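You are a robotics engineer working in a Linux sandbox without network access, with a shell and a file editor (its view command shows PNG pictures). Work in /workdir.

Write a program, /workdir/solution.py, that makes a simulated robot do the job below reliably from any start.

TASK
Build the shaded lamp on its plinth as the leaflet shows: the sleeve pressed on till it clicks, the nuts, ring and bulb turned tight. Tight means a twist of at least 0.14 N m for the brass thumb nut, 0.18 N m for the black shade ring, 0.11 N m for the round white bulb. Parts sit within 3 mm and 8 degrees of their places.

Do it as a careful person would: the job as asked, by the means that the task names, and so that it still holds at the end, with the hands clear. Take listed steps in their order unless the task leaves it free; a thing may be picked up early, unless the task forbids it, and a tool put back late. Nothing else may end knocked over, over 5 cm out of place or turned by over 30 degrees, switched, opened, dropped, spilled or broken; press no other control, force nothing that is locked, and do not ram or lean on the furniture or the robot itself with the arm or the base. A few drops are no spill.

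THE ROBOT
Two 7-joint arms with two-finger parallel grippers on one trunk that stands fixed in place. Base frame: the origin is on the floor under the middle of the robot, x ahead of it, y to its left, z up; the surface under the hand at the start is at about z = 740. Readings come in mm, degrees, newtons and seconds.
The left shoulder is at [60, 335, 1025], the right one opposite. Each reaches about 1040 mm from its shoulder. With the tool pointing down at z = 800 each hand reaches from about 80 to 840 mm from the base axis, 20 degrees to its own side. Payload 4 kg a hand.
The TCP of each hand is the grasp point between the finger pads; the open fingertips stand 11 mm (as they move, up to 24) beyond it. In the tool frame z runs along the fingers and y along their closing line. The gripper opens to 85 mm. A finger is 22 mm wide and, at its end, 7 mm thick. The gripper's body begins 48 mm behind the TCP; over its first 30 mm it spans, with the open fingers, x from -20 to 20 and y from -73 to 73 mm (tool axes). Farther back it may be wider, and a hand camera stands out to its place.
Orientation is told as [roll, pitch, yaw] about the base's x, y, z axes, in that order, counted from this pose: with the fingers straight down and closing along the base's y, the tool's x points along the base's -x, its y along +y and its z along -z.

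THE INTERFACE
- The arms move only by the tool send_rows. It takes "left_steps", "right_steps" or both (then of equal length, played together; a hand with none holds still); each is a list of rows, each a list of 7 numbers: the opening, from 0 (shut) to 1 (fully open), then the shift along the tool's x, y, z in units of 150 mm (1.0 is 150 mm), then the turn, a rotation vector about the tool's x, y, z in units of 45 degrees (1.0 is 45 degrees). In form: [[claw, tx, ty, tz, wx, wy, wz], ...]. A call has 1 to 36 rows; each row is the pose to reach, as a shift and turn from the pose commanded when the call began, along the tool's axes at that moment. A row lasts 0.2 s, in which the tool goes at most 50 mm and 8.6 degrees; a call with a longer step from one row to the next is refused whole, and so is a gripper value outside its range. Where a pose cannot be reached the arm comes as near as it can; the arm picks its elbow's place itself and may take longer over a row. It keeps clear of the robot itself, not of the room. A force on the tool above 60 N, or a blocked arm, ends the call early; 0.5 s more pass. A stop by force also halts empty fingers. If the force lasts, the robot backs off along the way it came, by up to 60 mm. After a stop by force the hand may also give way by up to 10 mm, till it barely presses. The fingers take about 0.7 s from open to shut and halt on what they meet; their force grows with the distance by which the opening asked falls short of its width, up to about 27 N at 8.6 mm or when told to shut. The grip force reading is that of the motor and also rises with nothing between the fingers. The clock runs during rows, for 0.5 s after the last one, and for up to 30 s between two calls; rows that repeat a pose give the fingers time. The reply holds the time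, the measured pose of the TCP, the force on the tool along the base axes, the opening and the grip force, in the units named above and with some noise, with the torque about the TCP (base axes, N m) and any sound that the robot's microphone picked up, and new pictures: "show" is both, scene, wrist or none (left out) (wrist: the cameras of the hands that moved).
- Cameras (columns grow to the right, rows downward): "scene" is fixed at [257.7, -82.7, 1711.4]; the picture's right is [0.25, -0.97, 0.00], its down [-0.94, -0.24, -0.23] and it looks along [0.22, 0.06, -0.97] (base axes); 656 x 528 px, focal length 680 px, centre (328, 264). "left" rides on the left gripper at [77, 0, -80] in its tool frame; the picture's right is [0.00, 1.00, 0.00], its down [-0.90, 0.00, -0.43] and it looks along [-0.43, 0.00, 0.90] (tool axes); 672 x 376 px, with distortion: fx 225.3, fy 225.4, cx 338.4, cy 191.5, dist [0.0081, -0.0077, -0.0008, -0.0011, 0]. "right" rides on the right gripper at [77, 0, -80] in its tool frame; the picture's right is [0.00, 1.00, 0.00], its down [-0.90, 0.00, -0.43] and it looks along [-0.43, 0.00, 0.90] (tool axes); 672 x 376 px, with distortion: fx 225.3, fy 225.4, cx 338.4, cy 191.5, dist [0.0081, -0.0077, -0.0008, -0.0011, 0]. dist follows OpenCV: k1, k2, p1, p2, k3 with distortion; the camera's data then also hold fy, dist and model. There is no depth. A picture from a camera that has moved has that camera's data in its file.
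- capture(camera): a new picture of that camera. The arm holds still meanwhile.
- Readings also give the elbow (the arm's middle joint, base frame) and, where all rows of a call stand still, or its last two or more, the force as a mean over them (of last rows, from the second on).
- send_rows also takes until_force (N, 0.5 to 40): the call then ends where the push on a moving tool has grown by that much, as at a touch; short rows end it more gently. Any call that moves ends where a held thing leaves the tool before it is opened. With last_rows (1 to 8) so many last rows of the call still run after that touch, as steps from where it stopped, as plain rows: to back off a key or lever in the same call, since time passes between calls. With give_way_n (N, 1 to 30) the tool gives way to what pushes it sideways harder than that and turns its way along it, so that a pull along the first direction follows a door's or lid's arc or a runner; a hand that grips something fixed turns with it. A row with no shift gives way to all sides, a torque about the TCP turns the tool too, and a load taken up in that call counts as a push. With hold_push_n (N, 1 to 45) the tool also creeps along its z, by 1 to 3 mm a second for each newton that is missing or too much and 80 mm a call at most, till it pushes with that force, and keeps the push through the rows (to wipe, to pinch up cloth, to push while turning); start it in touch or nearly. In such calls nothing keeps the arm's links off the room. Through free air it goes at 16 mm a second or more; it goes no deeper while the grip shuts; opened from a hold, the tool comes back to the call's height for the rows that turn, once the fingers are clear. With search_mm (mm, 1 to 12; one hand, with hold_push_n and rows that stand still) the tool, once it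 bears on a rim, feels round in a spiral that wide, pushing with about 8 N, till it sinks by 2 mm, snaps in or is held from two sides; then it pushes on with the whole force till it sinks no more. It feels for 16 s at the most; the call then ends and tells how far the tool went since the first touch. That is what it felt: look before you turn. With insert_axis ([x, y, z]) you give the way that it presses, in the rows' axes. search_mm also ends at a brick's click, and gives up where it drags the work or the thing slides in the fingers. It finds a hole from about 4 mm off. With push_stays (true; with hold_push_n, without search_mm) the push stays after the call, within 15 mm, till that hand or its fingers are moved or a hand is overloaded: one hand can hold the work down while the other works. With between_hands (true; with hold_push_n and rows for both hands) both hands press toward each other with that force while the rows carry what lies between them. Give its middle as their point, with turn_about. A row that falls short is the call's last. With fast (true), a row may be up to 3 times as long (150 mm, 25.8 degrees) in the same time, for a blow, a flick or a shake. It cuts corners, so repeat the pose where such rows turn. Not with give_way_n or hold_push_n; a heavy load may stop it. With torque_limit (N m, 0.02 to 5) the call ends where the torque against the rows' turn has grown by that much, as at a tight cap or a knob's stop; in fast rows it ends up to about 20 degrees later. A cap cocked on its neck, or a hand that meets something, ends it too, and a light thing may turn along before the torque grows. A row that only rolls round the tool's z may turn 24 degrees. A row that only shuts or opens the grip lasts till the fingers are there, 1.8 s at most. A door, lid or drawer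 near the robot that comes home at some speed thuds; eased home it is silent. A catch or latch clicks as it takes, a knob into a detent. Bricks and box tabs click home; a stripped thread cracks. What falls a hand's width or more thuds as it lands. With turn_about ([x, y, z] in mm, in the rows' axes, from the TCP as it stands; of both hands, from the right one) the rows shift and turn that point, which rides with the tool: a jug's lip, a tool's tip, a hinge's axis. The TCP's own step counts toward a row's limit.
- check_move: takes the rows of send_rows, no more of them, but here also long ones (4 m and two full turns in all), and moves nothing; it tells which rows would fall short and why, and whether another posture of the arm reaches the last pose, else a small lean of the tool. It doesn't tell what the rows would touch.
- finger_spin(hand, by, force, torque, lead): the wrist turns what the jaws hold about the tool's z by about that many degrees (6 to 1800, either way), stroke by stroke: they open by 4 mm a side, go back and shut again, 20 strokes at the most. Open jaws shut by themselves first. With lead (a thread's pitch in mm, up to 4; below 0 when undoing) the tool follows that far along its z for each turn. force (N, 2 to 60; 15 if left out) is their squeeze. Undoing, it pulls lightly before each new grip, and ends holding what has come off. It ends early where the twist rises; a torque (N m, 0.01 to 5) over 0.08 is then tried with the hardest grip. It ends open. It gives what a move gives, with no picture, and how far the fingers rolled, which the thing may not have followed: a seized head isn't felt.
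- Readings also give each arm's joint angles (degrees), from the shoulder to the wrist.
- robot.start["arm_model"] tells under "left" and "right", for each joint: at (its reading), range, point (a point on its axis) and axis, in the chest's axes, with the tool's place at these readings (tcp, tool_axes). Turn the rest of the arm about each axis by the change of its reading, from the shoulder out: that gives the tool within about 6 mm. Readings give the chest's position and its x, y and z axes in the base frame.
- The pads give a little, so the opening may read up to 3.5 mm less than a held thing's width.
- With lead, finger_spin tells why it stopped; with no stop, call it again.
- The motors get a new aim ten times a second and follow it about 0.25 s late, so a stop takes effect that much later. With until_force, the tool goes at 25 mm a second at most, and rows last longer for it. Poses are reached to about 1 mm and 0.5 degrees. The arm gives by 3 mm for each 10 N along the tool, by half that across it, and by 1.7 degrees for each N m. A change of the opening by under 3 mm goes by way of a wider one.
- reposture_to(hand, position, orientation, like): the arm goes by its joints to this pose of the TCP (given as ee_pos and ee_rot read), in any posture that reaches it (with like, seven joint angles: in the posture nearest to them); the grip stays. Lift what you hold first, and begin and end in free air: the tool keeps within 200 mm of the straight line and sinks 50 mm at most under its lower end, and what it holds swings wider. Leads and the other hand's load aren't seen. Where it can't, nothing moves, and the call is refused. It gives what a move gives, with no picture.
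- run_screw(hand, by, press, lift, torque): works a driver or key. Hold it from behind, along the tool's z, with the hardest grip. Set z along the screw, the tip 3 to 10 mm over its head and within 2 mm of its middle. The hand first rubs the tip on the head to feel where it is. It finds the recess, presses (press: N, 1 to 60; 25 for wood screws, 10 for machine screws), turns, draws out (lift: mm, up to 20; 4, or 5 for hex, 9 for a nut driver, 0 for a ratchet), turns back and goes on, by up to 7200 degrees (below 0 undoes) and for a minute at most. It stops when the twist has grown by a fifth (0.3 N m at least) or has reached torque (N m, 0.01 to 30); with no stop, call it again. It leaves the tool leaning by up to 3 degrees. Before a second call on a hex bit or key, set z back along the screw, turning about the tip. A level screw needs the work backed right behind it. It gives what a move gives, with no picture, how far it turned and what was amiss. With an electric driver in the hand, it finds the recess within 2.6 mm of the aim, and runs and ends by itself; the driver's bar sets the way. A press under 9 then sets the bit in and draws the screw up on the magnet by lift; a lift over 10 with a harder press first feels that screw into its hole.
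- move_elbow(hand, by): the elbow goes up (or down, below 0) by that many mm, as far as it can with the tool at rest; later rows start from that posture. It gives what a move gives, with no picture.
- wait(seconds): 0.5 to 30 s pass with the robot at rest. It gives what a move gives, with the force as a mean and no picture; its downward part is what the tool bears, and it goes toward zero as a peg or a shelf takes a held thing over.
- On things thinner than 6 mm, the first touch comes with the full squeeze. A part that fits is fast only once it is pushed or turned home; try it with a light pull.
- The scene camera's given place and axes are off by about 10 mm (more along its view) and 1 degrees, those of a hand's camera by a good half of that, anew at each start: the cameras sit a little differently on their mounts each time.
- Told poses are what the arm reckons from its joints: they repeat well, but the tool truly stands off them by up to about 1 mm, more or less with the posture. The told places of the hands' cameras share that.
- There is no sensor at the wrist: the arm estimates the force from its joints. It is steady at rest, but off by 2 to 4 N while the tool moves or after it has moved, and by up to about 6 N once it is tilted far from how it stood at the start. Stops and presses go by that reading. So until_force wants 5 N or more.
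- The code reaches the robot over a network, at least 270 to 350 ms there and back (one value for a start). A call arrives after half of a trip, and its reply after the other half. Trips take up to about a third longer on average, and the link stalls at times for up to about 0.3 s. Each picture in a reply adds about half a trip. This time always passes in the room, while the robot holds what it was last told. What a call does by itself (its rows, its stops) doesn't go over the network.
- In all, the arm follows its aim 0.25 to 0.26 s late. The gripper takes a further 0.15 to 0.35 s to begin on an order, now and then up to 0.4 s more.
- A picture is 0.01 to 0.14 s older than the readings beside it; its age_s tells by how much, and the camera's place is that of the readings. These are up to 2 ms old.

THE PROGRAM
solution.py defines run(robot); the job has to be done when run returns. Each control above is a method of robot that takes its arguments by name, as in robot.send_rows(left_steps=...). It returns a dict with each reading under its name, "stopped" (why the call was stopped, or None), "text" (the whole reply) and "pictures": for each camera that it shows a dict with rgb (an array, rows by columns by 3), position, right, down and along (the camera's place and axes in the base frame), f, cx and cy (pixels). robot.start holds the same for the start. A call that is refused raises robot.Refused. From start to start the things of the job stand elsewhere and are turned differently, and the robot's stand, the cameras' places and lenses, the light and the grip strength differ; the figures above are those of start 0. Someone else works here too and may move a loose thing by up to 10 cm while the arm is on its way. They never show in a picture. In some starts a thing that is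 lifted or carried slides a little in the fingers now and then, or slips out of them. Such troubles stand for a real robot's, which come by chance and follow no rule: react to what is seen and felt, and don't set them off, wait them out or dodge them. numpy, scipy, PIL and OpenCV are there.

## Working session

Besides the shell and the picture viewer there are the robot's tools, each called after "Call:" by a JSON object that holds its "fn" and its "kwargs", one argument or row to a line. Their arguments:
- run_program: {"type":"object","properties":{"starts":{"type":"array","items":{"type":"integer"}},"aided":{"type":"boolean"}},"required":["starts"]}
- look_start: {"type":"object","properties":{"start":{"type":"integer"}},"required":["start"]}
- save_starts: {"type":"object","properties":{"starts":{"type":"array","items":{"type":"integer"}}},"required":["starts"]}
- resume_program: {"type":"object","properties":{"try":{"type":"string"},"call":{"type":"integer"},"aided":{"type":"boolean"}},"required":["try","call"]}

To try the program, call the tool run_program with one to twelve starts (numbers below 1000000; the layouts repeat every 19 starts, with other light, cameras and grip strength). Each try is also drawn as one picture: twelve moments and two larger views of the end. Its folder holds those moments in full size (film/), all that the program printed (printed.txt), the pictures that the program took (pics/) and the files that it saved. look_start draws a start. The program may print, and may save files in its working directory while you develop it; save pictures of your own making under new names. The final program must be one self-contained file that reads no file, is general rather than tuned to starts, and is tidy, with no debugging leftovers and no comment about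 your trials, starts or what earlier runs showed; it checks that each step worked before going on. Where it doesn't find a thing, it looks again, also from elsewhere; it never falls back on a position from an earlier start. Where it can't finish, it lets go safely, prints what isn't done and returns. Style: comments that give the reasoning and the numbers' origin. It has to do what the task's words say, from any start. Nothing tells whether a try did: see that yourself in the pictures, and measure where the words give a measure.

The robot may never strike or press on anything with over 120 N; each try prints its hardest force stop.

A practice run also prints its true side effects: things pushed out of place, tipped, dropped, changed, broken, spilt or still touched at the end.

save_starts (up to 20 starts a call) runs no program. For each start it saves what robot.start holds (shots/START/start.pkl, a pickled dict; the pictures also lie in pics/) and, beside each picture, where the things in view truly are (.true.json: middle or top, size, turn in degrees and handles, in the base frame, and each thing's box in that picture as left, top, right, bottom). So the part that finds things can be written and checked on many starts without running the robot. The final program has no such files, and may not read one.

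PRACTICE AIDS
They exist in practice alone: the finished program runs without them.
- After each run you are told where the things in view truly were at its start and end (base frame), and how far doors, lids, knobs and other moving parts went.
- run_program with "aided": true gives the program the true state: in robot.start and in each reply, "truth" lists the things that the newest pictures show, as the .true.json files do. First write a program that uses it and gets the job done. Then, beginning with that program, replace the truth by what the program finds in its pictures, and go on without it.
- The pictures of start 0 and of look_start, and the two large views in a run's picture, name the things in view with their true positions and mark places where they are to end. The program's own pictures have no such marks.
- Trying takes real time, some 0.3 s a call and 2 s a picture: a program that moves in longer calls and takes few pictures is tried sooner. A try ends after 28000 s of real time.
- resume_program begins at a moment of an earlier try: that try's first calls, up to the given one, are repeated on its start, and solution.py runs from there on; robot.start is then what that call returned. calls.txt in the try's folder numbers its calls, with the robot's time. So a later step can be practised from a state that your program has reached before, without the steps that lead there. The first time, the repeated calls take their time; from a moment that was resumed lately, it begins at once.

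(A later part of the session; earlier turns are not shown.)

```bash
cd /workdir; ls; ls dev dev/src; wc -l dev/src/*; cat dev/mk.sh
```

```text
dev
pics
runs
shots
solution.py
start0
w
dev:
base.py
cal0.py
data0.py
hooks.py
lg.sh
lib.py
meas.py
mk.sh
mont.py
replay.py
sl.sh
src
sub.py
t1.py
t2.py
t3.py
t4.py
t5.py
tune.py
x_exp.py
x_few.py
x_first.py
x_survey.py

dev/src:
a_geo.py
b_shapes.py
c_view.py
d_find.py
e_arm.py
f_job.py
  250 dev/src/a_geo.py
   64 dev/src/b_shapes.py
  219 dev/src/c_view.py
  203 dev/src/d_find.py
  197 dev/src/e_arm.py
  628 dev/src/f_job.py
 1561 total
#!/bin/bash
# mk.sh [extra files]: solution.py = sources + extras
cd /workdir; cat dev/src/*.py "$@" > solution.py; python -c "import ast;ast.parse(open('solution.py').read())" && wc -l solution.py
```

```bash
cd /workdir; cat dev/src/a_geo.py dev/src/b_shapes.py
```

```text
import itertools
import math
import re
from dataclasses import dataclass
from functools import lru_cache

import cv2
import numpy as np
from scipy.optimize import least_squares
from scipy.spatial.transform import Rotation

# ---------------------------------------------------------------- geometry

UP = np.array([0.0, 0.0, 1.0])
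TOOL_DOWN = np.diag([-1.0, 1.0, -1.0])      # the tool's axes at roll = pitch = yaw = 0


def unit(v):
    return v / (np.linalg.norm(v, axis=-1, keepdims=True) + 1e-9)


def turn(axis, degrees):
    return Rotation.from_rotvec(np.asarray(axis, float) * degrees, degrees=True).as_matrix()


def angle(a, b):
    return math.degrees(math.acos(np.clip(unit(a) @ unit(b), -1, 1)))


def swing(a, b):
    """The shortest rotation that takes direction a to direction b."""
    axis = np.cross(a, b)
    if np.linalg.norm(axis) < 1e-6:
        axis = np.cross(a, [0.6, 0.8, 0.0])
    return turn(unit(axis), angle(a, b))


def wrap(degrees):
    return (degrees + 180) % 360 - 180


def evenly(weights, count):
    """So many indices, spread in proportion to the weights."""
    total = np.cumsum(weights)
    return np.searchsorted(total, (np.arange(count) + 0.5) / count * total[-1])


def tool_axes(roll=0.0, pitch=0.0, yaw=0.0):
    return Rotation.from_euler('xyz', [roll, pitch, yaw], degrees=True).as_matrix() @ TOOL_DOWN


class Pose:
    """A frame: origin p and axes R (as columns). Calling it maps points out of the frame."""

    def __init__(self, p=(0, 0, 0), R=np.eye(3)):
        self.p, self.R = np.array(p, float), np.array(R, float)

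    def __call__(self, points):
        return np.asarray(points, float) @ self.R.T + self.p

    def __matmul__(self, other):
        return Pose(self(other.p), self.R @ other.R)

    def inverse(self):
        return Pose(-self.p @ self.R, self.R.T)

    def shifted(self, by):
        return Pose(self.p + by, self.R)

    def spun(self, degrees):
        """Turned about its own z."""
        return Pose(self.p, self.R @ turn(UP, degrees))

    def gap(self, other):
        """How far another pose is from this one: mm and degrees."""
        cos = (np.trace(self.R.T @ other.R) - 1) / 2
        return np.linalg.norm(other.p - self.p), math.degrees(math.acos(np.clip(cos, -1, 1)))

    @property
    def axis(self):
        return self.R[:, 2]

    @property
    def tilt(self):
        return angle(self.axis, UP)


# ---------------------------------------------------------------- the gripper

def fingertip(width):
    """How far the tips stand beyond the TCP: 11 mm open, 24 mm shut, on a link 56.8 mm long."""
    return math.sqrt(56.8 ** 2 - (width / 2 - 5.46) ** 2) - 32.04


def hand_slabs(width):
    """The hand as convex slabs in the tool frame, those that its camera sees first. Each is an
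    outline of (y, z) corners, drawn out from one x to another."""
    gap, tip = width / 2, fingertip(width)
    pad = [(gap, tip), (gap + 7.5, tip), (gap + 7.5, tip - 20), (gap + 14, tip - 38), (gap, tip - 38)]
    links = [(gap, tip - 38), (gap + 14, tip - 38), (gap + 31, tip - 50),
             (61 + 0.14 * width, -63 - 0.28 * width), (38, -92), (8, -78)]
    slabs = [(-half, half, np.array(corners) * [side, 1]) for half, corners in ((11, pad), (19, links)) for side in (1, -1)]
    for x0, x1, y, z0, z1 in ((-20, 20, 38, -92, -62),          # palm
                              (-42, 42, 42, -150, -85),         # motor
                              (-48, 48, 48, -330, -150),        # wrist
                              (0, 85, 52, -175, -125),          # the wing on the wrist
                              (20, 100, 20, -110, -68)):        # camera
        slabs.append((x0, x1, np.array([(-y, z0), (y, z0), (y, z1), (-y, z1)])))
    return [np.array([np.c_[np.full(len(corners), x), corners] for x in (x0, x1)]) for x0, x1, corners in slabs]


@lru_cache(64)
def hand_points(width):
    """Points on the two pads, 4 mm apart, and on the rest of the hand, 12 mm apart."""
    points = []
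    for k, (low, high) in enumerate(hand_slabs(width)):
        spacing = 4 if k < 2 else 12
        edge = np.vstack([np.linspace(a, b, 2 + int(np.linalg.norm(b - a) / spacing))[1:]
                          for a, b in zip(low, np.roll(low, -1, 0))])
        face = np.vstack([low.mean(0) + (edge[::2] - low.mean(0)) * share for share in (0.33, 0.67)])
        shifts = np.linspace(0, high[0] - low[0], 2 + int((high - low)[0, 0] / spacing))
        points.append(np.vstack([*(edge + shifts[:, None]), face, face + shifts[-1]]))
    return np.vstack(points[:2]), np.vstack(points[2:])


# ---------------------------------------------------------------- shapes

class Piece:
    """A profile of (radius, height) corners swept round an upright axis, or round a core
    rectangle of the given half sizes. Corners marked with a third entry show as edges."""

    CELL = 0.25     # mm, the grid of the inside test

    def __init__(self, profile, core=(0, 0), at=(0, 0), ball=None):
        self.corners = np.array([c[:2] for c in profile], float)
        self.core, self.at, self.ball = np.array(core, float), np.array([*at, 0.0]), ball
        self.low = self.corners.min(0) - 1
        grid = np.zeros(((self.corners.max(0) + 2 - self.low) / self.CELL).astype(int)[::-1], np.uint8)
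        polygon = self.corners.copy()
        polygon[polygon[:, 0] == 0, 0] = -1     # reach over the axis, which the erosion must spare
        cv2.fillPoly(grid, [np.round((polygon - self.low) / self.CELL).astype(np.int32)], 1)
        self.grid = cv2.erode(grid, np.ones((5, 5), np.uint8))
        rings = [self.ring(*c[:2], 2.0) for c in profile if len(c) > 2]
        self.rim = np.vstack([p for p, _ in rings])
        self.rim_way = np.vstack([np.cross(UP, out) for _, out in rings])
        self.rim_weight = np.hstack([np.full(len(p), c[2]) for (p, _), c in
                                     zip(rings, [c for c in profile if len(c) > 2])])
        self.walk = []      # (radius, height, unit step along the profile), every 2 mm
        for a, b in zip(self.corners, np.roll(self.corners, -1, 0)):
            n = max(1, round(np.linalg.norm(b - a) / 2))
            self.walk += [(*(a + (b - a) * (k + 0.5) / n), *unit(b - a)) for k in range(n) if a[0] or b[0]]
        self.walk = np.array(self.walk)

    def ring(self, radius, height, spacing):
        """Points of one level line, with their outward directions."""
        n = max(3, round(radius * math.pi / 2 / spacing))
        points, outs = [], []
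        for k in range(4):
            a = (k + (np.arange(n) + 0.5) / n) * math.pi / 2
            out = np.c_[np.cos(a), np.sin(a)]
            corner = np.sign(out[0]) * self.core
            side = np.round([math.cos((k + 1) * math.pi / 2), math.sin((k + 1) * math.pi / 2)])
            way = np.array([-side[1], side[0]])
            run = np.arange(spacing / 2, 2 * abs(way @ self.core), spacing)[:, None]
            points += [corner + radius * out, corner + radius * side + run * way]
            outs += [out, np.tile(side, (len(run), 1))]
        points, outs = np.vstack(points), np.vstack(outs)
        return np.c_[points, np.full(len(points), height)] + self.at, np.c_[outs, np.zeros(len(outs))]

    def skin(self, spacing):
        rings = [self.ring(r, h, spacing)[0] for r, h, _, _ in self.walk[::max(1, round(spacing / 2))]]
        x, y = np.meshgrid(*[np.arange(-half, half, spacing) for half in self.core])
        return np.vstack(rings + [np.c_[x.ravel(), y.ravel(), np.full(x.size, self.corners[:, 1].max())] + self.at])

    def inside(self, points):
        q = points - self.at
        r = np.hypot(np.maximum(abs(q[..., 0]) - self.core[0], 0), np.maximum(abs(q[..., 1]) - self.core[1], 0))
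        column = ((r - self.low[0]) / self.CELL + 0.5).astype(int).clip(0, self.grid.shape[1] - 1)
        row = ((q[..., 2] - self.low[1]) / self.CELL + 0.5).astype(int).clip(0, self.grid.shape[0] - 1)
        return self.grid[row, column] > 0

    def outline(self, eye):
        """Rows of (point, direction, weight) on the edges, and on the limbs as seen from eye."""
        rows = [np.c_[self.rim, self.rim_way, self.rim_weight]]
        if not self.core.any():
            e = eye - self.at
            r, h, dr, dh = self.walk.T
            # Where the line of sight grazes a cone: its normal (dh, -dr) is square to that line.
            cos = (dh * r + dr * (e[2] - h)) / (dh * math.hypot(e[0], e[1]) + 1e-9)
            on = (abs(cos) < 0.95) & (dh > 0.3)
            if self.ball:
                on &= h < self.ball[2]
            for sign in (1, -1):
                a = math.atan2(e[1], e[0]) + sign * np.arccos(cos[on])
                out = np.c_[np.cos(a), np.sin(a), np.zeros(len(a))]
                rows.append(np.c_[out * r[on, None] + np.outer(h[on], UP) + self.at,
                                  out * dr[on, None] + np.outer(dh[on], UP), np.ones(len(a))])
        if self.ball:
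            radius, height, neck = self.ball
            sight = eye - height * UP
            lift = radius / np.linalg.norm(sight)
            a = np.linspace(0, 2 * math.pi, round(math.pi * radius), endpoint=False)
            out = np.c_[np.cos(a), np.sin(a), 0 * a] @ swing(UP, sight).T
            points = height * UP + radius * (lift * unit(sight) + math.sqrt(1 - lift ** 2) * out)
            rows.append(np.c_[points, np.cross(unit(sight), out), np.ones(len(a))][points[:, 2] > neck])
        return np.vstack(rows)


class Shape:
    """A thing made of pieces. Its origin is the middle of its underside."""

    def __init__(self, *pieces):
        self.pieces = pieces
        self.round = not any(p.core.any() for p in pieces)
        self.height = max(p.corners[:, 1].max() for p in pieces)
        self.middle = (pieces[0].ball[1] if pieces[0].ball else self.height / 2) * UP
        self.radius = max(p.corners[:, 0].max() + p.core.max() for p in pieces)
        self.skin = np.vstack([p.skin(2.5 if self.radius < 65 else 5) for p in pieces])
        self.rims = np.vstack([p.ring(r, h, 6)[0] for p in pieces for r, h in p.corners])
        self.size = np.linalg.norm(self.rims - self.middle, axis=1).max()
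        self.sketches = None

    def in_sight(self, points, eye):
        reach = np.arange(1.0, min(2 * self.size + 20, 90), 1.5)
        path = points[:, None] + unit(eye - points)[:, None] * reach[:, None]
        return ~np.any([p.inside(path).any(1) for p in self.pieces], 0)

    def outline(self, eye):
        rows = np.vstack([p.outline(eye) for p in self.pieces])
        return rows[self.in_sight(rows[:, :3], eye)]

    def sketch(self, degrees):
        """Outline rows, and 24 points on the thing followed by 24 just beside it, as seen from
        +x so many degrees off the axis. They are tabled, so that many poses are tried at once."""
        if self.sketches is None:
            lines, dots = [], []
            for a in range(0, 181, 4) if self.round else [0]:
                axes = turn([0, 1, 0], a)
                eye = self.middle + 200 * axes[:, 2]
                rows, skin = self.outline(eye), self.skin[self.in_sight(self.skin, eye)]
                lines.append(rows[evenly(rows[:, 6], 48)])
                hull = cv2.convexHull(np.float32((self.skin - self.middle) @ axes[:, :2]))[:, 0]
                sides = np.roll(hull, -1, 0) - hull
                border = (hull + sides * np.linspace(0, 0.9, 10)[:, None, None]).swapaxes(0, 1).reshape(-1, 2)
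                border = border[evenly(np.repeat(np.linalg.norm(sides, axis=1), 10), 24)]
                dots.append(np.r_[skin[evenly(np.ones(len(skin)), 24)],
                                  self.middle + (border + 4 * unit(border)) @ axes[:, :2].T])
            self.sketches = np.float32(lines), np.float32(dots)
        row = np.minimum(np.round(degrees / 4).astype(int), len(self.sketches[0]) - 1)
        return self.sketches[0][row], self.sketches[1][row]


# The kit, in mm, as measured in the hand cameras' pictures. A corner's third entry says how
# much its edge counts: faint and crowded edges less, small sharp holes more.
TABLE = 740         # as the task states it
TRIES = 8           # of each step
STUD = 45           # from the plinth's middle, along its length
PLINTH_BACK = 50    # its middle from the board's, towards the leaflet
BULB_BLOCK = (-67, -215, 0)     # a wooden block with a hole, in the board's frame
PLINTH = Shape(Piece([(0, 0), (8, 0), (8, 19, 1), (5, 22, 0.5), (0, 22)], core=(62, 42)),
               *[Piece([(0, 22), (2.4, 22), (2.4, 35, 1), (0, 35)], at=(x, 0)) for x in (-STUD, STUD)])
BOARD = Shape(Piece([(0, 0), (8, 0), (8, 12, 1), (3.4, 12, 1), (0, 12)], core=(117, 260)))
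HOLDER = Shape(Piece([(0, 0), (11.8, 0.5, 0.7), (12, 5.8, 1), (0, 6)], core=(46, 10)),
               Piece([(15, 6, 0.7), (19.1, 5.8, 0.5), (19.5, 14, 0.5), (14.9, 14, 1)]),
               *[Piece([(2.9, 0), (4, 0), (4, 6), (2.9, 6, 3)], at=(x, 0)) for x in (-STUD, STUD)])
NUT = Shape(Piece([(2.5, 0, 2), (6.1, 0, 1), (6.1, 3.6, 0.5), (10.8, 3.6, 1), (10.9, 11.7, 1), (2.5, 12, 2)]))
INSERT = Shape(Piece([(0, 0), (13.9, 0, 1), (14, 15.8, 1), (11.7, 16.6, 0.7), (8.4, 16.6, 1), (3.9, 16.6),
                      (3.9, 17.4, 1), (0, 18)]))
SLEEVE = Shape(Piece([(14.5, 0.4, 0.5), (19.5, 0, 1), (19.5, 13.5), (24.9, 13.5, 1), (25, 16.8, 1), (19.5, 17),
                      (19.5, 39.7, 1), (14.6, 39.8, 1)]))
SHADE = Shape(Piece([(20.8, 0), (36.5, 0), (60, 19.8), (58.8, 20.9, 1), (36, 1.2), (20.8, 1.1, 2)]))
RING = Shape(Piece([(20.4, 0.5, 1), (27.6, 0.2, 1), (27.6, 12.7, 1), (20.4, 12.8, 1)]))
BULB = Shape(Piece([(0, 0), (5, 0), (12.9, 5.5, 1), (13.1, 24.5, 1), (14, 30), (17, 40), (20.4, 46.5), (22.5, 56),
                    (19.5, 67.2), (11.2, 75.5), (0, 78.5)], ball=(22.5, 56, 44)))


@dataclass
class Thread:
    pitch: float
    turns: float            # from its start to its seat
    tight: float            # N m, as the task asks
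    light: float            # N, the grip that runs it down
    firm: float             # N, a grip that slips at about twice the twist asked (friction 0.6)

    @property
    def length(self):
        return self.pitch * self.turns


@dataclass(eq=False)
class Part:
    name: str
    shape: Shape
    colour: str
    seat: tuple             # its origin when it is home, in the plinth's frame
    entry: float            # how far above that it first meets what it goes on
    grip: tuple             # height of the grasp on its axis, width there, how far the tips pass it
    thread: Thread = None
    pose: Pose = None       # None while it is not known
    placed: bool = False    # it has been put on the lamp
    left: float = 0         # of its thread, reckoned from the turns made since
    tight: bool = False
    home: bool = False      # it was seen to be on its seat


def kit():
    """The parts in the leaflet's order."""
    return [Part('holder', HOLDER, 'white', (0, 0, 22), 13, (4, 44, 2.5)),
            *[Part('thumb nut', NUT, 'brass', (x, 0, 28), 7, (8, 21.8, 3.5), Thread(0.8, 6, 0.14, 10, 20)) for x in (-STUD, STUD)],
            Part('insert', INSERT, 'beige', (0, 0, 28), 8, (14, 28, 4)),
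            Part('sleeve', SLEEVE, 'black', (0, 0, 36), 10, (31, 39, 8)),
            Part('shade', SHADE, 'white', (0, 0, 53.5), 22.5, (11.9, 3, 0)),
            Part('shade ring', RING, 'black', (0, 0, 54.6), 21.4, (9, 55.4, 3), Thread(2.6, 3, 0.18, 4.5, 10)),
            Part('bulb', BULB, 'white', (0, 0, 46.6), 29.4, (56, 44.4, 12), Thread(3.6, 2.5, 0.11, 2.6, 9.5))]
```

```bash
cd /workdir; cat dev/src/c_view.py dev/src/d_find.py
```

```text
# ---------------------------------------------------------------- pictures

# Colours as ranges of redness, goldness and lightness: logarithms of ratios to the green mat
# in the same camera, which takes out that camera's cast and gain.
COLOURS = {'mat': ((-0.4, 0.08), (-0.1, 0.25), (-0.8, 0.4)),
           'wood': ((0.36, 0.8), (-0.15, 0.1), (-0.9, 0.0)),
           'brass': ((0.05, 0.9), (0.1, 2), (-2, 1.5)),
           'beige': ((0.15, 0.7), (-0.13, 2), (-0.6, 1.3)),
           'black': ((-0.1, 0.6), (-0.4, 0.1), (-5, -0.4)),
           'white': ((0.03, 0.5), (-0.35, 0.02), (0.15, 3))}


def lookup(image, uv, how=cv2.INTER_LINEAR):
    """The image's values at a two-dimensional array of points."""
    return cv2.remap(image, np.float32(uv), None, how)


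class View:
    """One picture, freed of its distortion, with the place it was taken from."""

    CELL = 4        # pixels, the grid of the map of what blocks the sight

    def __init__(self, picture, mount=np.zeros(6)):
        self.f = np.array([picture['f'], picture.get('fy', picture['f'])])
        self.centre = np.array([picture['cx'], picture['cy']])
        self.K = np.array([[self.f[0], 0, self.centre[0]], [0, self.f[1], self.centre[1]], [0, 0, 1]])
        self.size = picture['rgb'].shape[1::-1]
        source, _ = cv2.initUndistortRectifyMap(self.K, np.array(picture.get('dist', np.zeros(5)), float),
                                                None, self.K, self.size, cv2.CV_32FC2)
        self.rgb = cv2.remap(np.ascontiguousarray(picture['rgb']), source, None, cv2.INTER_CUBIC,
                             borderMode=cv2.BORDER_REPLICATE)
        axes = np.array([picture['right'], picture['down'], picture['along']], float).T
        self.told = Pose(picture['position'], Rotation.from_matrix(axes).as_matrix())
        self.remount(mount)
        self.free = np.full((self.size[1] // self.CELL, self.size[0] // self.CELL), 1e4, np.float32)
        self.free[[0, -1]] = self.free[:, [0, -1]] = 0
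        self.mat, self.maps = None, {}

    def remount(self, mount):
        """Corrects the told place by a shift and a turn in the camera's own axes."""
        self.pose = self.told @ Pose(mount[:3], turn(mount[3:], 1))

    def project(self, points):
        q = np.float32(points - self.pose.p) @ np.float32(self.K @ self.pose.R.T).T
        depth = np.maximum(q[..., 2], 1)
        return q[..., :2] / depth[..., None], depth

    def rays(self, uv):
        """Directions in the camera's axes, of depth 1."""
        return np.concatenate([(uv - self.centre) / self.f, np.ones_like(uv[..., :1])], -1)

    def block(self, corners):
        """Notes that the sight ends at the convex body with these corners."""
        uv, depth = self.project(corners)
        shadow = np.zeros(self.free.shape, np.uint8)
        cv2.fillConvexPoly(shadow, cv2.convexHull(np.int32(uv[depth > 5] / self.CELL)), 1)
        shadow = cv2.dilate(shadow, np.ones((3, 3), np.uint8)) > 0
        self.free[shadow] = np.minimum(self.free[shadow], np.median(depth) - 10)

    def cell(self, uv):
        index = (uv / self.CELL).astype(int)
        return index[..., 1].clip(0, self.free.shape[0] - 1), index[..., 0].clip(0, self.free.shape[1] - 1)

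    def sees(self, uv, depth):
        return (depth > 20) & (depth < self.free[self.cell(uv)])

    def colour(self, name):
        """How well each pixel agrees with one of COLOURS, from 0 to 255."""
        if name not in self.maps:
            r, g, b = np.moveaxis(np.log((cv2.GaussianBlur(np.float32(self.rgb), None, 0.8) + 6) / (self.mat + 6)), 2, 0)
            agreement = 255.0
            for value, (low, high), soft in zip((r - g, g - b - 0.55 * (r - g), (r + g + b) / 3),
                                                COLOURS[name], (0.1, 0.1, 0.3)):
                agreement = agreement * np.clip(np.minimum(value - low, high - value) / soft + 0.5, 0, 1)
            self.maps[name] = np.uint8(agreement)
        return self.maps[name]

    def rough_edges(self, uv, normal):
        """Like the second measure of edges(), but on a blurred picture, and quick."""
        if 'edges' not in self.maps:
            soft = cv2.GaussianBlur(np.float32(self.rgb), None, 1.2)
            gx, gy = (cv2.Sobel(soft, -1, dx, 1 - dx, scale=0.125) for dx in (1, 0))
            xx, yy, xy = (gx * gx).sum(2), (gy * gy).sum(2), (gx * gy).sum(2)
            doubled = np.dstack([xx - yy, 2 * xy]) / (xx + yy + (2.5 + 0.01 * soft.sum(2)) ** 2)[..., None]
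            self.maps['edges'] = np.int16(1000 * doubled)
        m, x, y = lookup(self.maps['edges'], uv), normal[..., 0], normal[..., 1]
        return (m[..., 0] * (x * x - y * y) + m[..., 1] * 2 * x * y) / 1000

    def edges(self, uv, normal):
        """By how much the colour changes faster across an edge than along it: as it is, and
        scaled to level off at 1 for clear edges, whatever their contrast."""
        if 'fine' not in self.maps:
            self.maps['fine'] = cv2.GaussianBlur(np.int16(self.rgb) * 16, None, 0.6)
        a, b, c, d = (np.float32(lookup(self.maps['fine'], uv + 0.5 * way, cv2.INTER_CUBIC)) / 16
                      for way in (normal, -normal, normal[..., ::-1] * [1, -1], normal[..., ::-1] * [-1, 1]))
        across, along = ((a - b) ** 2).sum(-1), ((c - d) ** 2).sum(-1)
        faint = 3.2 + 0.013 * c.sum(-1)     # the grain, which grows with the brightness
        return across - along, (across - along) / (across + along + faint ** 2)

    def across(self, points, ways):
        """Where edge points fall in the picture, whether they are in sight, and the edge's normal."""
        uv, depth = self.project(points)
        along = unit(self.project(points + 0.5 * ways)[0] - uv)
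        return uv, self.sees(uv, depth), np.stack([-along[..., 1], along[..., 0]], -1)


def calibrate(views):
    """The camera's error on its mount: the one that makes the rays to each spot, seen in two of
    the pictures, meet. Returns it and those spots, or None if too few were matched."""
    sift = cv2.SIFT_create(contrastThreshold=0.012, enable_precise_upscale=True)
    spots = []
    for view in views:
        keys, marks = sift.detectAndCompute(cv2.cvtColor(view.rgb, cv2.COLOR_RGB2GRAY), None)
        uv = np.array([k.pt for k in keys])
        use = (np.array([k.size for k in keys]) < 10) & view.sees(uv, 150)
        spots.append((unit(view.rays(uv[use])), np.sqrt(marks / marks.sum(1, keepdims=True))[use]))
    pairs, rays = [], []
    for i, a in enumerate(views):
        for j, b in enumerate(views[:i]):
            alike = spots[i][1] @ spots[j][1].T
            best, top = alike.argmax(1), np.sort(alike, 1)[:, -2:]
            sure = (alike.argmax(0)[best] == np.arange(len(best))) & (1 - top[:, 1] < 0.64 * (1 - top[:, 0]))
            ra, rb = spots[i][0][sure], spots[j][0][best[sure]]
            wa, wb, base = ra @ a.told.R.T, rb @ b.told.R.T, b.told.p - a.told.p
            square = np.cross(wa, wb)
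            size = (square ** 2).sum(1) + 1e-9
            ta, tb = ((np.cross(base, w) * square).sum(1) / size for w in (wb, wa))
            near = (abs(square @ base) < 25 * np.sqrt(size)) & (np.minimum(ta, tb) > 120) & (np.maximum(ta, tb) < 700)
            pairs += [(i, j)] * near.sum()
            rays.append(np.stack([ra[near], rb[near]], 1))
    if len(pairs) < 150:
        return None
    pairs, rays = np.array(pairs), np.vstack(rays)

    def sights(mount):
        for view in views:
            view.remount(mount)
        axes, places = np.array([v.pose.R for v in views]), np.array([v.pose.p for v in views])
        return *np.einsum('npij,npj->pni', axes[pairs], rays), places[pairs[:, 0]], places[pairs[:, 1]]

    def misses(mount):
        wa, wb, a, b = sights(mount)
        spread = (np.cross(b - a, wa) ** 2 + np.cross(b - a, wb) ** 2).sum(1)
        return (np.cross(wa, wb) * (b - a)).sum(1) / np.sqrt(spread) * views[0].f[0]

    mount = np.zeros(6)
    for pixels in (3, 1, 0.4):
        mount = least_squares(misses, mount, loss='cauchy', f_scale=pixels).x
    wa, wb, a, b = sights(mount)
    square = np.cross(wa, wb)
    size = (square ** 2).sum(1) + 1e-9
    points = a + wa * ((np.cross(b - a, wb) * square).sum(1) / size)[:, None]
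    return mount, points[(abs(misses(mount)) < 0.7) & (size > 0.15 ** 2)]


# ---------------------------------------------------------------- fitting a shape to pictures

def visible_outline(shape, pose, view, covers):
    """The rows of the shape's outline that are hidden neither by itself nor by the covers."""
    rows = shape.outline(pose.inverse()(view.pose.p))
    for cover in covers:
        into = cover.pose.inverse()
        points, eye = (into @ pose)(rows[:, :3]), into(view.pose.p)
        off = np.linalg.norm(np.cross(cover.shape.middle - points, unit(eye - points)), axis=1)
        doubtful = np.flatnonzero(off < cover.shape.size)
        rows = np.delete(rows, doubtful[~cover.shape.in_sight(points[doubtful], eye)], 0)
    return rows


def fit(shape, pose, views, shift=(5, 5, 5), twist=(10, 10, 10), reach=4.0, covers=(), axes=np.eye(3)):
    """Moves the shape until its outline lies on the pictures' edges. shift (mm) and twist
    (degrees) say how far off the given pose may be, along and about these axes; reach is
    how far, in pixels, edges are first looked for. Returns the pose, the share of the outline
    that lies on an edge, and how much outline was in sight (about 1 for each 2 mm)."""
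    both = np.kron(np.eye(2), axes)
    stiffness = both / np.r_[shift, np.radians(twist)] ** 2 @ both.T
    moved, share, amount = np.zeros(6), 0.0, 0.0
    for pixels in [reach, reach] + list(np.geomspace(reach, 1.5, 4)) + [1.5]:
        steps = np.arange(-math.ceil(2 * pixels) - 1, math.ceil(2 * pixels) + 2) / 2
        middle = pose(shape.middle)
        H, g, share, amount = stiffness.copy(), -stiffness @ moved, 0.0, 0.0
        for view in views:
            rows = visible_outline(shape, pose, view, covers)
            points = pose(rows[:, :3])
            uv, seen, normal = view.across(points, rows[:, 3:6] @ pose.R.T)
            if seen.sum() < 5:
                continue
            points, uv, normal, weight = points[seen], uv[seen], normal[seen], rows[seen, 6]
            raw, clear = view.edges(uv[:, None] + normal[:, None] * steps[:, None], normal[:, None])
            raw = np.sqrt(np.maximum(raw, 0))
            before, here, after = raw[:, :-2], raw[:, 1:-1], raw[:, 2:]
            appeal = ((here >= before) & (here > after)) * here ** 0.5 * np.exp(-(steps[1:-1] / pixels) ** 2)
            pick = np.arange(len(uv)), appeal.argmax(1)
            bend = np.minimum(before[pick] - 2 * here[pick] + after[pick], -1e-6)
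            off = steps[1:-1][pick[1]] + np.clip(0.25 * (before[pick] - after[pick]) / bend, -0.25, 0.25)
            trust = weight * (appeal[pick] > 0) * np.maximum(clear[:, 1:-1][pick], 0)
            share += trust @ np.exp(-(off / 0.9) ** 2)
            amount += weight.sum()
            # Pixels across the edge for each mm that a point moves. Neighbouring points err
            # together, so each counts as good to 1 pixel only.
            q = (points - view.pose.p) @ view.pose.R
            slope = normal * view.f / q[:, 2:]
            slope = np.c_[slope, -(slope * q[:, :2]).sum(1) / q[:, 2]] @ view.pose.R.T
            J = np.c_[slope, np.cross(points - middle, slope)]
            trust /= 1 + (off / (0.4 * pixels)) ** 2
            H += (J.T * trust) @ J
            g += (J.T * trust) @ off
        step = np.linalg.solve(H, g)
        moved += step
        R = Rotation.from_rotvec(step[3:]).as_matrix() @ pose.R
        pose = Pose(middle + step[:3] - R @ shape.middle, R)
    return pose, share / max(amount, 1), amount


def best_fit(shape, pose, offsets, *how):
    """The best of several fits, for a pose that may be off by more than its edges are apart."""
    return max((fit(shape, pose.shifted(offset), *how) for offset in offsets), key=lambda f: f[1])


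# ---------------------------------------------------------------- the bench

def sheet_of_points(xs, ys, z):
    x, y = np.meshgrid(xs, ys, indexing='ij')
    return np.dstack([x, y, np.zeros(x.shape) + z])


def colour_map(views, name, points):
    """The share of the pictures that show that colour at each point; 0 where none sees it."""
    total, weights = 0, 1e-3
    for view in views:
        uv, depth = view.project(points)
        weight = view.sees(uv, depth) * (250 / np.maximum(depth, 200)) ** 2
        total, weights = total + weight * lookup(view.colour(name), uv) / 255, weights + weight
    return np.float32(total / weights)


def mat_colour(views):
    """The mat is the one large green thing: about a tenth of a picture from above the bench."""
    pixels = np.vstack([cv2.resize(v.rgb, None, fx=0.25, fy=0.25, interpolation=cv2.INTER_AREA).reshape(-1, 3)
                        for v in views]).astype(np.float32)
    green = np.log(pixels + 30) @ [-0.5, 1, -0.5]
    return np.median(pixels[green > np.percentile(green, 93)], 0)


def find_board(views, table):
    """The board's pose to a few mm: a green oblong with the brown plinth behind its middle.
    Its x points to the back. Returns None if there is no such thing."""
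    cell = 4
    points = sheet_of_points(np.arange(-100, 1200, cell), np.arange(-750, 750, cell), table + BOARD.height)
    mat, wood = colour_map(views, 'mat', points), colour_map(views, 'wood', points)
    patch, best = sheet_of_points(*[np.arange(-80, 81) * cell] * 2, 0), (0.6, None)
    for yaw in np.arange(-75, 76, 1.5):
        u, v, _ = np.moveaxis(patch @ turn(UP, yaw), 2, 0)
        beyond = np.maximum(abs(u) - 121, abs(v) - 264)
        plinth = (abs(u - PLINTH_BACK) < 50) & (abs(v) < 70)
        inner, border, margin = (beyond < 0) & ~plinth, (beyond > -20) & (beyond < 0), (beyond > 0) & (beyond < 20)
        green = 0.5 * inner / inner.sum() + 0.5 * border / border.sum() - margin / margin.sum()
        score = cv2.filter2D(mat, -1, np.float32(green)) + cv2.filter2D(wood, -1, np.float32(0.5 * plinth / plinth.sum()))
        top = np.unravel_index(score.argmax(), score.shape)
        if score[top] > best[0]:
            best = score[top], Pose([*points[top][:2], table], turn(UP, yaw))
    return best[1]


class Bench:
    """The board with what is fixed on and round it, as maps of heights in the board's frame."""

    CELL, CORNER, CELLS = 1.5, np.array([-330.0, -600.0]), (540, 800)

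    def __init__(self, board, spots):
        """spots are points seen in the room; those on the leaflet tell where its foot stands."""
        self.board = board
        u, v = np.indices(self.CELLS) * self.CELL + self.CORNER[:, None, None]
        self.ground = np.float32(BOARD.height * ((abs(u) < 125) & (abs(v) < 268)))
        self.ground[(abs(u - PLINTH_BACK) < 62) & (abs(v) < 34)] = 23       # the plinth's four blocks
        self.ground[(abs(u - PLINTH_BACK) < 24) & (abs(v) < 83)] = 23
        block = (abs(u - BULB_BLOCK[0]) < 24) & (abs(v - BULB_BLOCK[1]) < 24)
        self.ground[block & (np.hypot(u - BULB_BLOCK[0], v - BULB_BLOCK[1]) > 17)] = 35

        lean = math.tan(math.radians(36))       # of the leaflets, which are 265 mm high
        x, y, z = board.inverse()(spots).T
        on = (x > 130) & (x - lean * z > 110) & (x - lean * z < 260) & (abs(y) < 200) & (z > 20) & (z < 260)
        foot = np.array([140.0, 0.0])           # if it is not made out: close behind the board
        if on.sum() > 30:
            foot = least_squares(lambda f: (x - lean * z - f[0] - f[1] * y)[on], [np.median((x - lean * z)[on]), 0],
                                 loss='cauchy', f_scale=3).x
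        self.foot = foot
        neighbour = v < -287
        self.barred = np.float32(np.maximum.reduce([
            self.ground, np.clip((u + 4 - np.where(neighbour, 112, foot[0] + foot[1] * v)) / lean, 0, 270),
            35 * block, 13 * (neighbour & (u > -127)), 48 * ((v < -305) & (u > -127))]))    # the next board and its things

    def cell(self, points):
        local = (points - self.board.p) @ self.board.R
        index = np.rint((local[..., :2] - self.CORNER) / self.CELL).astype(int)
        return index[..., 0].clip(0, self.CELLS[0] - 1), index[..., 1].clip(0, self.CELLS[1] - 1)

    def relief(self, things, margin=None):
        """A function that tells how far points are above the bench with these things on it.
        With a margin, all is taken as that much wider, and as high as it may be."""
        tops = np.zeros(self.CELLS, np.float32)
        for thing in things:
            points = thing.pose(thing.shape.skin)
            np.maximum.at(tops, self.cell(points), points[:, 2] - self.board.p[2])
        heights = cv2.morphologyEx(tops, cv2.MORPH_CLOSE, np.ones((5, 5), np.uint8))
        if margin is None:
            heights = np.maximum(heights, self.ground)
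        else:
            disc = cv2.getStructuringElement(cv2.MORPH_ELLIPSE, [2 * round(margin / self.CELL) + 1] * 2)
            heights = cv2.dilate(np.maximum(heights, self.barred), disc)
        return lambda points: points[..., 2] - self.board.p[2] - heights[self.cell(points)]


# ---------------------------------------------------------------- finding a part

def likeness(part, middles, axes, views):
    """For many poses at once (the shape's middles and axes): how well its outline lies on
    edges, and by how much its colour stands out. Returns a score of both, and the colour's share."""
    shape, sums = part.shape, np.zeros((4, len(middles)))
    for view in views:
        uv, depth = view.project(middles)
        near = np.flatnonzero(view.sees(uv, depth) & (depth < 400))
        if not len(near):
            continue
        R, sight = axes[near], unit(view.pose.p - middles[near])
        z = R[:, :, 2]
        if shape.round:
            y = unit(np.cross(z, sight))
            R = np.stack([np.cross(y, z), y, z], 2)
        rows, dots = shape.sketch(np.degrees(np.arccos((z * sight).sum(1))))
        back, origins = np.float32(R.swapaxes(1, 2)), np.float32(middles[near] - z * shape.middle[2])[:, None]
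        uv, seen, normal = view.across(rows[..., :3] @ back + origins, rows[..., 3:6] @ back)
        shown = lookup(view.colour(part.colour), view.project(dots @ back + origins)[0]) / 255
        weight = seen.mean(1) ** 2 * (250 / np.maximum(depth[near], 200)) ** 2
        edge = (view.rough_edges(uv, normal) * seen).sum(1) / (seen.sum(1) + 1)
        sums[:, near] += weight * np.array([np.ones(len(near)), edge, shown[:, :24].mean(1), shown[:, 24:].mean(1)])
    edge, inside, beside = sums[1:] / (sums[0] + 0.3)
    return edge + 0.5 * inside - 0.35 * beside, inside


def candidates(part, views, bench, others, places):
    """The likeliest poses of a part that lies somewhere among the places (a sheet of points).
    Poses are sown where its colour shows, let down onto the bench, and bred: the best of each
    patch and of each way up go on, with ever smaller random changes."""
    shape, rng, above = part.shape, np.random.default_rng(0), bench.relief(others)
    places = places - above(places)[..., None] * UP
    chance = np.maximum(*[colour_map(views, part.colour, places + height * UP)
                          for height in (0.72 * shape.height, min(shape.radius, shape.height / 2))])
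    chance = cv2.blur(chance, [int(shape.radius / 2) | 1] * 2)
    lookalikes = [(o.pose(o.shape.middle), min(o.shape.radius, 22) + 6) for o in others if o.colour == part.colour and not o.home]
    lookalikes.append((bench.board(BULB_BLOCK), 0 if shape is BULB else 30))

    def taken(points):
        return np.any([np.linalg.norm((points - at)[..., :2], axis=-1) < radius for at, radius in lookalikes], 0)

    count = 1200
    where = places.reshape(-1, 3)[evenly((chance ** 2 * ~taken(places)).ravel() + 1e-9, count)]
    where[:, 2] = 0     # x, y and the height of the gap under it
    tilts = rng.choice([0, 0, 0, 0, 20, 45, 70, 90, 105, 180] if shape.round and shape is not SHADE else [0, 0, 12], count)
    axes = Rotation.from_euler('zyz', np.c_[rng.uniform(0, 360, count), tilts, rng.uniform(0, 360, count)], degrees=True)
    rims = np.float32(shape.rims[evenly(np.ones(len(shape.rims)), 80)] - shape.middle)
    kept = np.zeros((0, 16))    # score, where, middle, axes
    for size, keep in zip(np.geomspace(1, 0.12, 12), (90, 70, 50, 40, 30, 24, 18, 14, 12, 10, 8, 8)):
        R = axes.as_matrix()
        middles = where * [1, 1, 0]
        middles[:, 2] = where[:, 2] - above(middles[:, None] + rims @ R.swapaxes(1, 2)).min(1)
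        score = likeness(part, middles, R, views)[0] - 0.004 * where[:, 2] - taken(middles)
        kept = np.vstack([kept, np.c_[score, where, middles, R.reshape(-1, 9)]])
        kept = kept[np.argsort(-kept[:, 0])]
        ways = kept[:, 9::3] if shape.round else kept[:, 7::3]
        chosen, left = [], np.ones(len(kept), bool)
        while left.any() and len(chosen) < keep:
            chosen.append(left.argmax())
            apart = np.linalg.norm(kept[:, 4:7] - kept[chosen[-1], 4:7], axis=1)
            left &= (apart > 0.6 * shape.radius) | (ways @ ways[chosen[-1]] < 0.8)
        kept = kept[chosen]
        children = kept[np.arange(max(6 * len(kept), 250)) % len(kept)]
        noise = rng.normal(size=(len(children), 6)) * size * rng.choice([0.3, 1], (len(children), 1))
        where = children[:, 1:4] + noise[:, :3] * [*[2 + 0.15 * shape.radius] * 2, 2]
        where[:, 2] = np.maximum(where[:, 2], 0)
        axes = (Rotation.from_rotvec(noise[:, 3:] * ([25, 25, 25] if shape.radius < 30 else [4, 4, 20]), degrees=True)
                * Rotation.from_matrix(children[:, 7:].reshape(-1, 3, 3)))
    return [Pose(row[4:7] - row[9::3] * shape.middle[2], row[7:].reshape(3, 3)) for row in kept]


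def locate(part, views, bench, others, places):
    """The part's pose if it shows among the places, else None."""
    shape, above, found = part.shape, bench.relief(others), []
    poses = candidates(part, views, bench, others, places)[:6]
    for pose in poses[:2]:      # most things stand square, so that is tried as well
        square = Pose(pose(shape.middle) - shape.middle, swing(pose.axis, UP) @ pose.R)
        poses.append(square.shifted(-np.percentile(above(square(shape.rims)), 5) * UP))
    for pose in poses:
        middle = pose(shape.middle)
        if any(np.linalg.norm(middle - o.pose(o.shape.middle)) < 0.75 * min(o.shape.radius, 20) + 4 for o in others):
            continue    # that is the other thing
        near = sorted((v for v in views if v.sees(*v.project(middle))), key=lambda v: np.linalg.norm(v.pose.p - middle))[:6]
        covers = [o for o in others if o.shape is not PLINTH]
        pose, share, amount = fit(shape, pose, near, (3, 3, 1), reach=3, covers=covers)
        score, colour = likeness(part, pose(shape.middle)[None], pose.R[None], views)
        if len(near) < 2 or colour[0] < 0.3 or score[0] + share < 0.9:
            continue
        # Either way up, a nut or the insert looks much alike. The true way rests on what is
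        # under it (tried a little to each side, for the board's edge) and explains more lines.
        gap = min(abs(above(pose(shape.rims) + [x, y, 0]).min()) for x in (-2, 0, 2) for y in (-2, 0, 2))
        merit = score[0] + share - 0.05 * min(gap, 5) + 0.25 * math.log(amount / len(near)) - 0.0006 * pose.tilt
        found.append((merit, pose, near, covers))
    if not found:
        return None
    _, pose, near, covers = max(found, key=lambda f: f[0])
    axis = -pose.axis if shape is RING and pose.tilt > 90 else pose.axis
    if angle(axis, UP) < (30 if shape is BULB else 5):     # it can only be standing square
        R = bench.board.R if shape.round else swing(axis, UP) @ pose.R
        pose = Pose(pose(shape.middle) - shape.middle, R)
        return fit(shape, pose, near, (2, 2, 2), (0.01, 0.01, 0.01 if shape.round else 2), 2, covers)[0]
    if shape.round:     # choose its y level, so that a hand can close along it
        level = unit(np.cross(UP, axis) + 0.03 * bench.board.R[:, 1])
        R = np.c_[np.cross(level, axis), level, axis]
        return Pose(pose(shape.middle) - axis * shape.middle[2], Rotation.from_matrix(R).as_matrix())
    return pose
```

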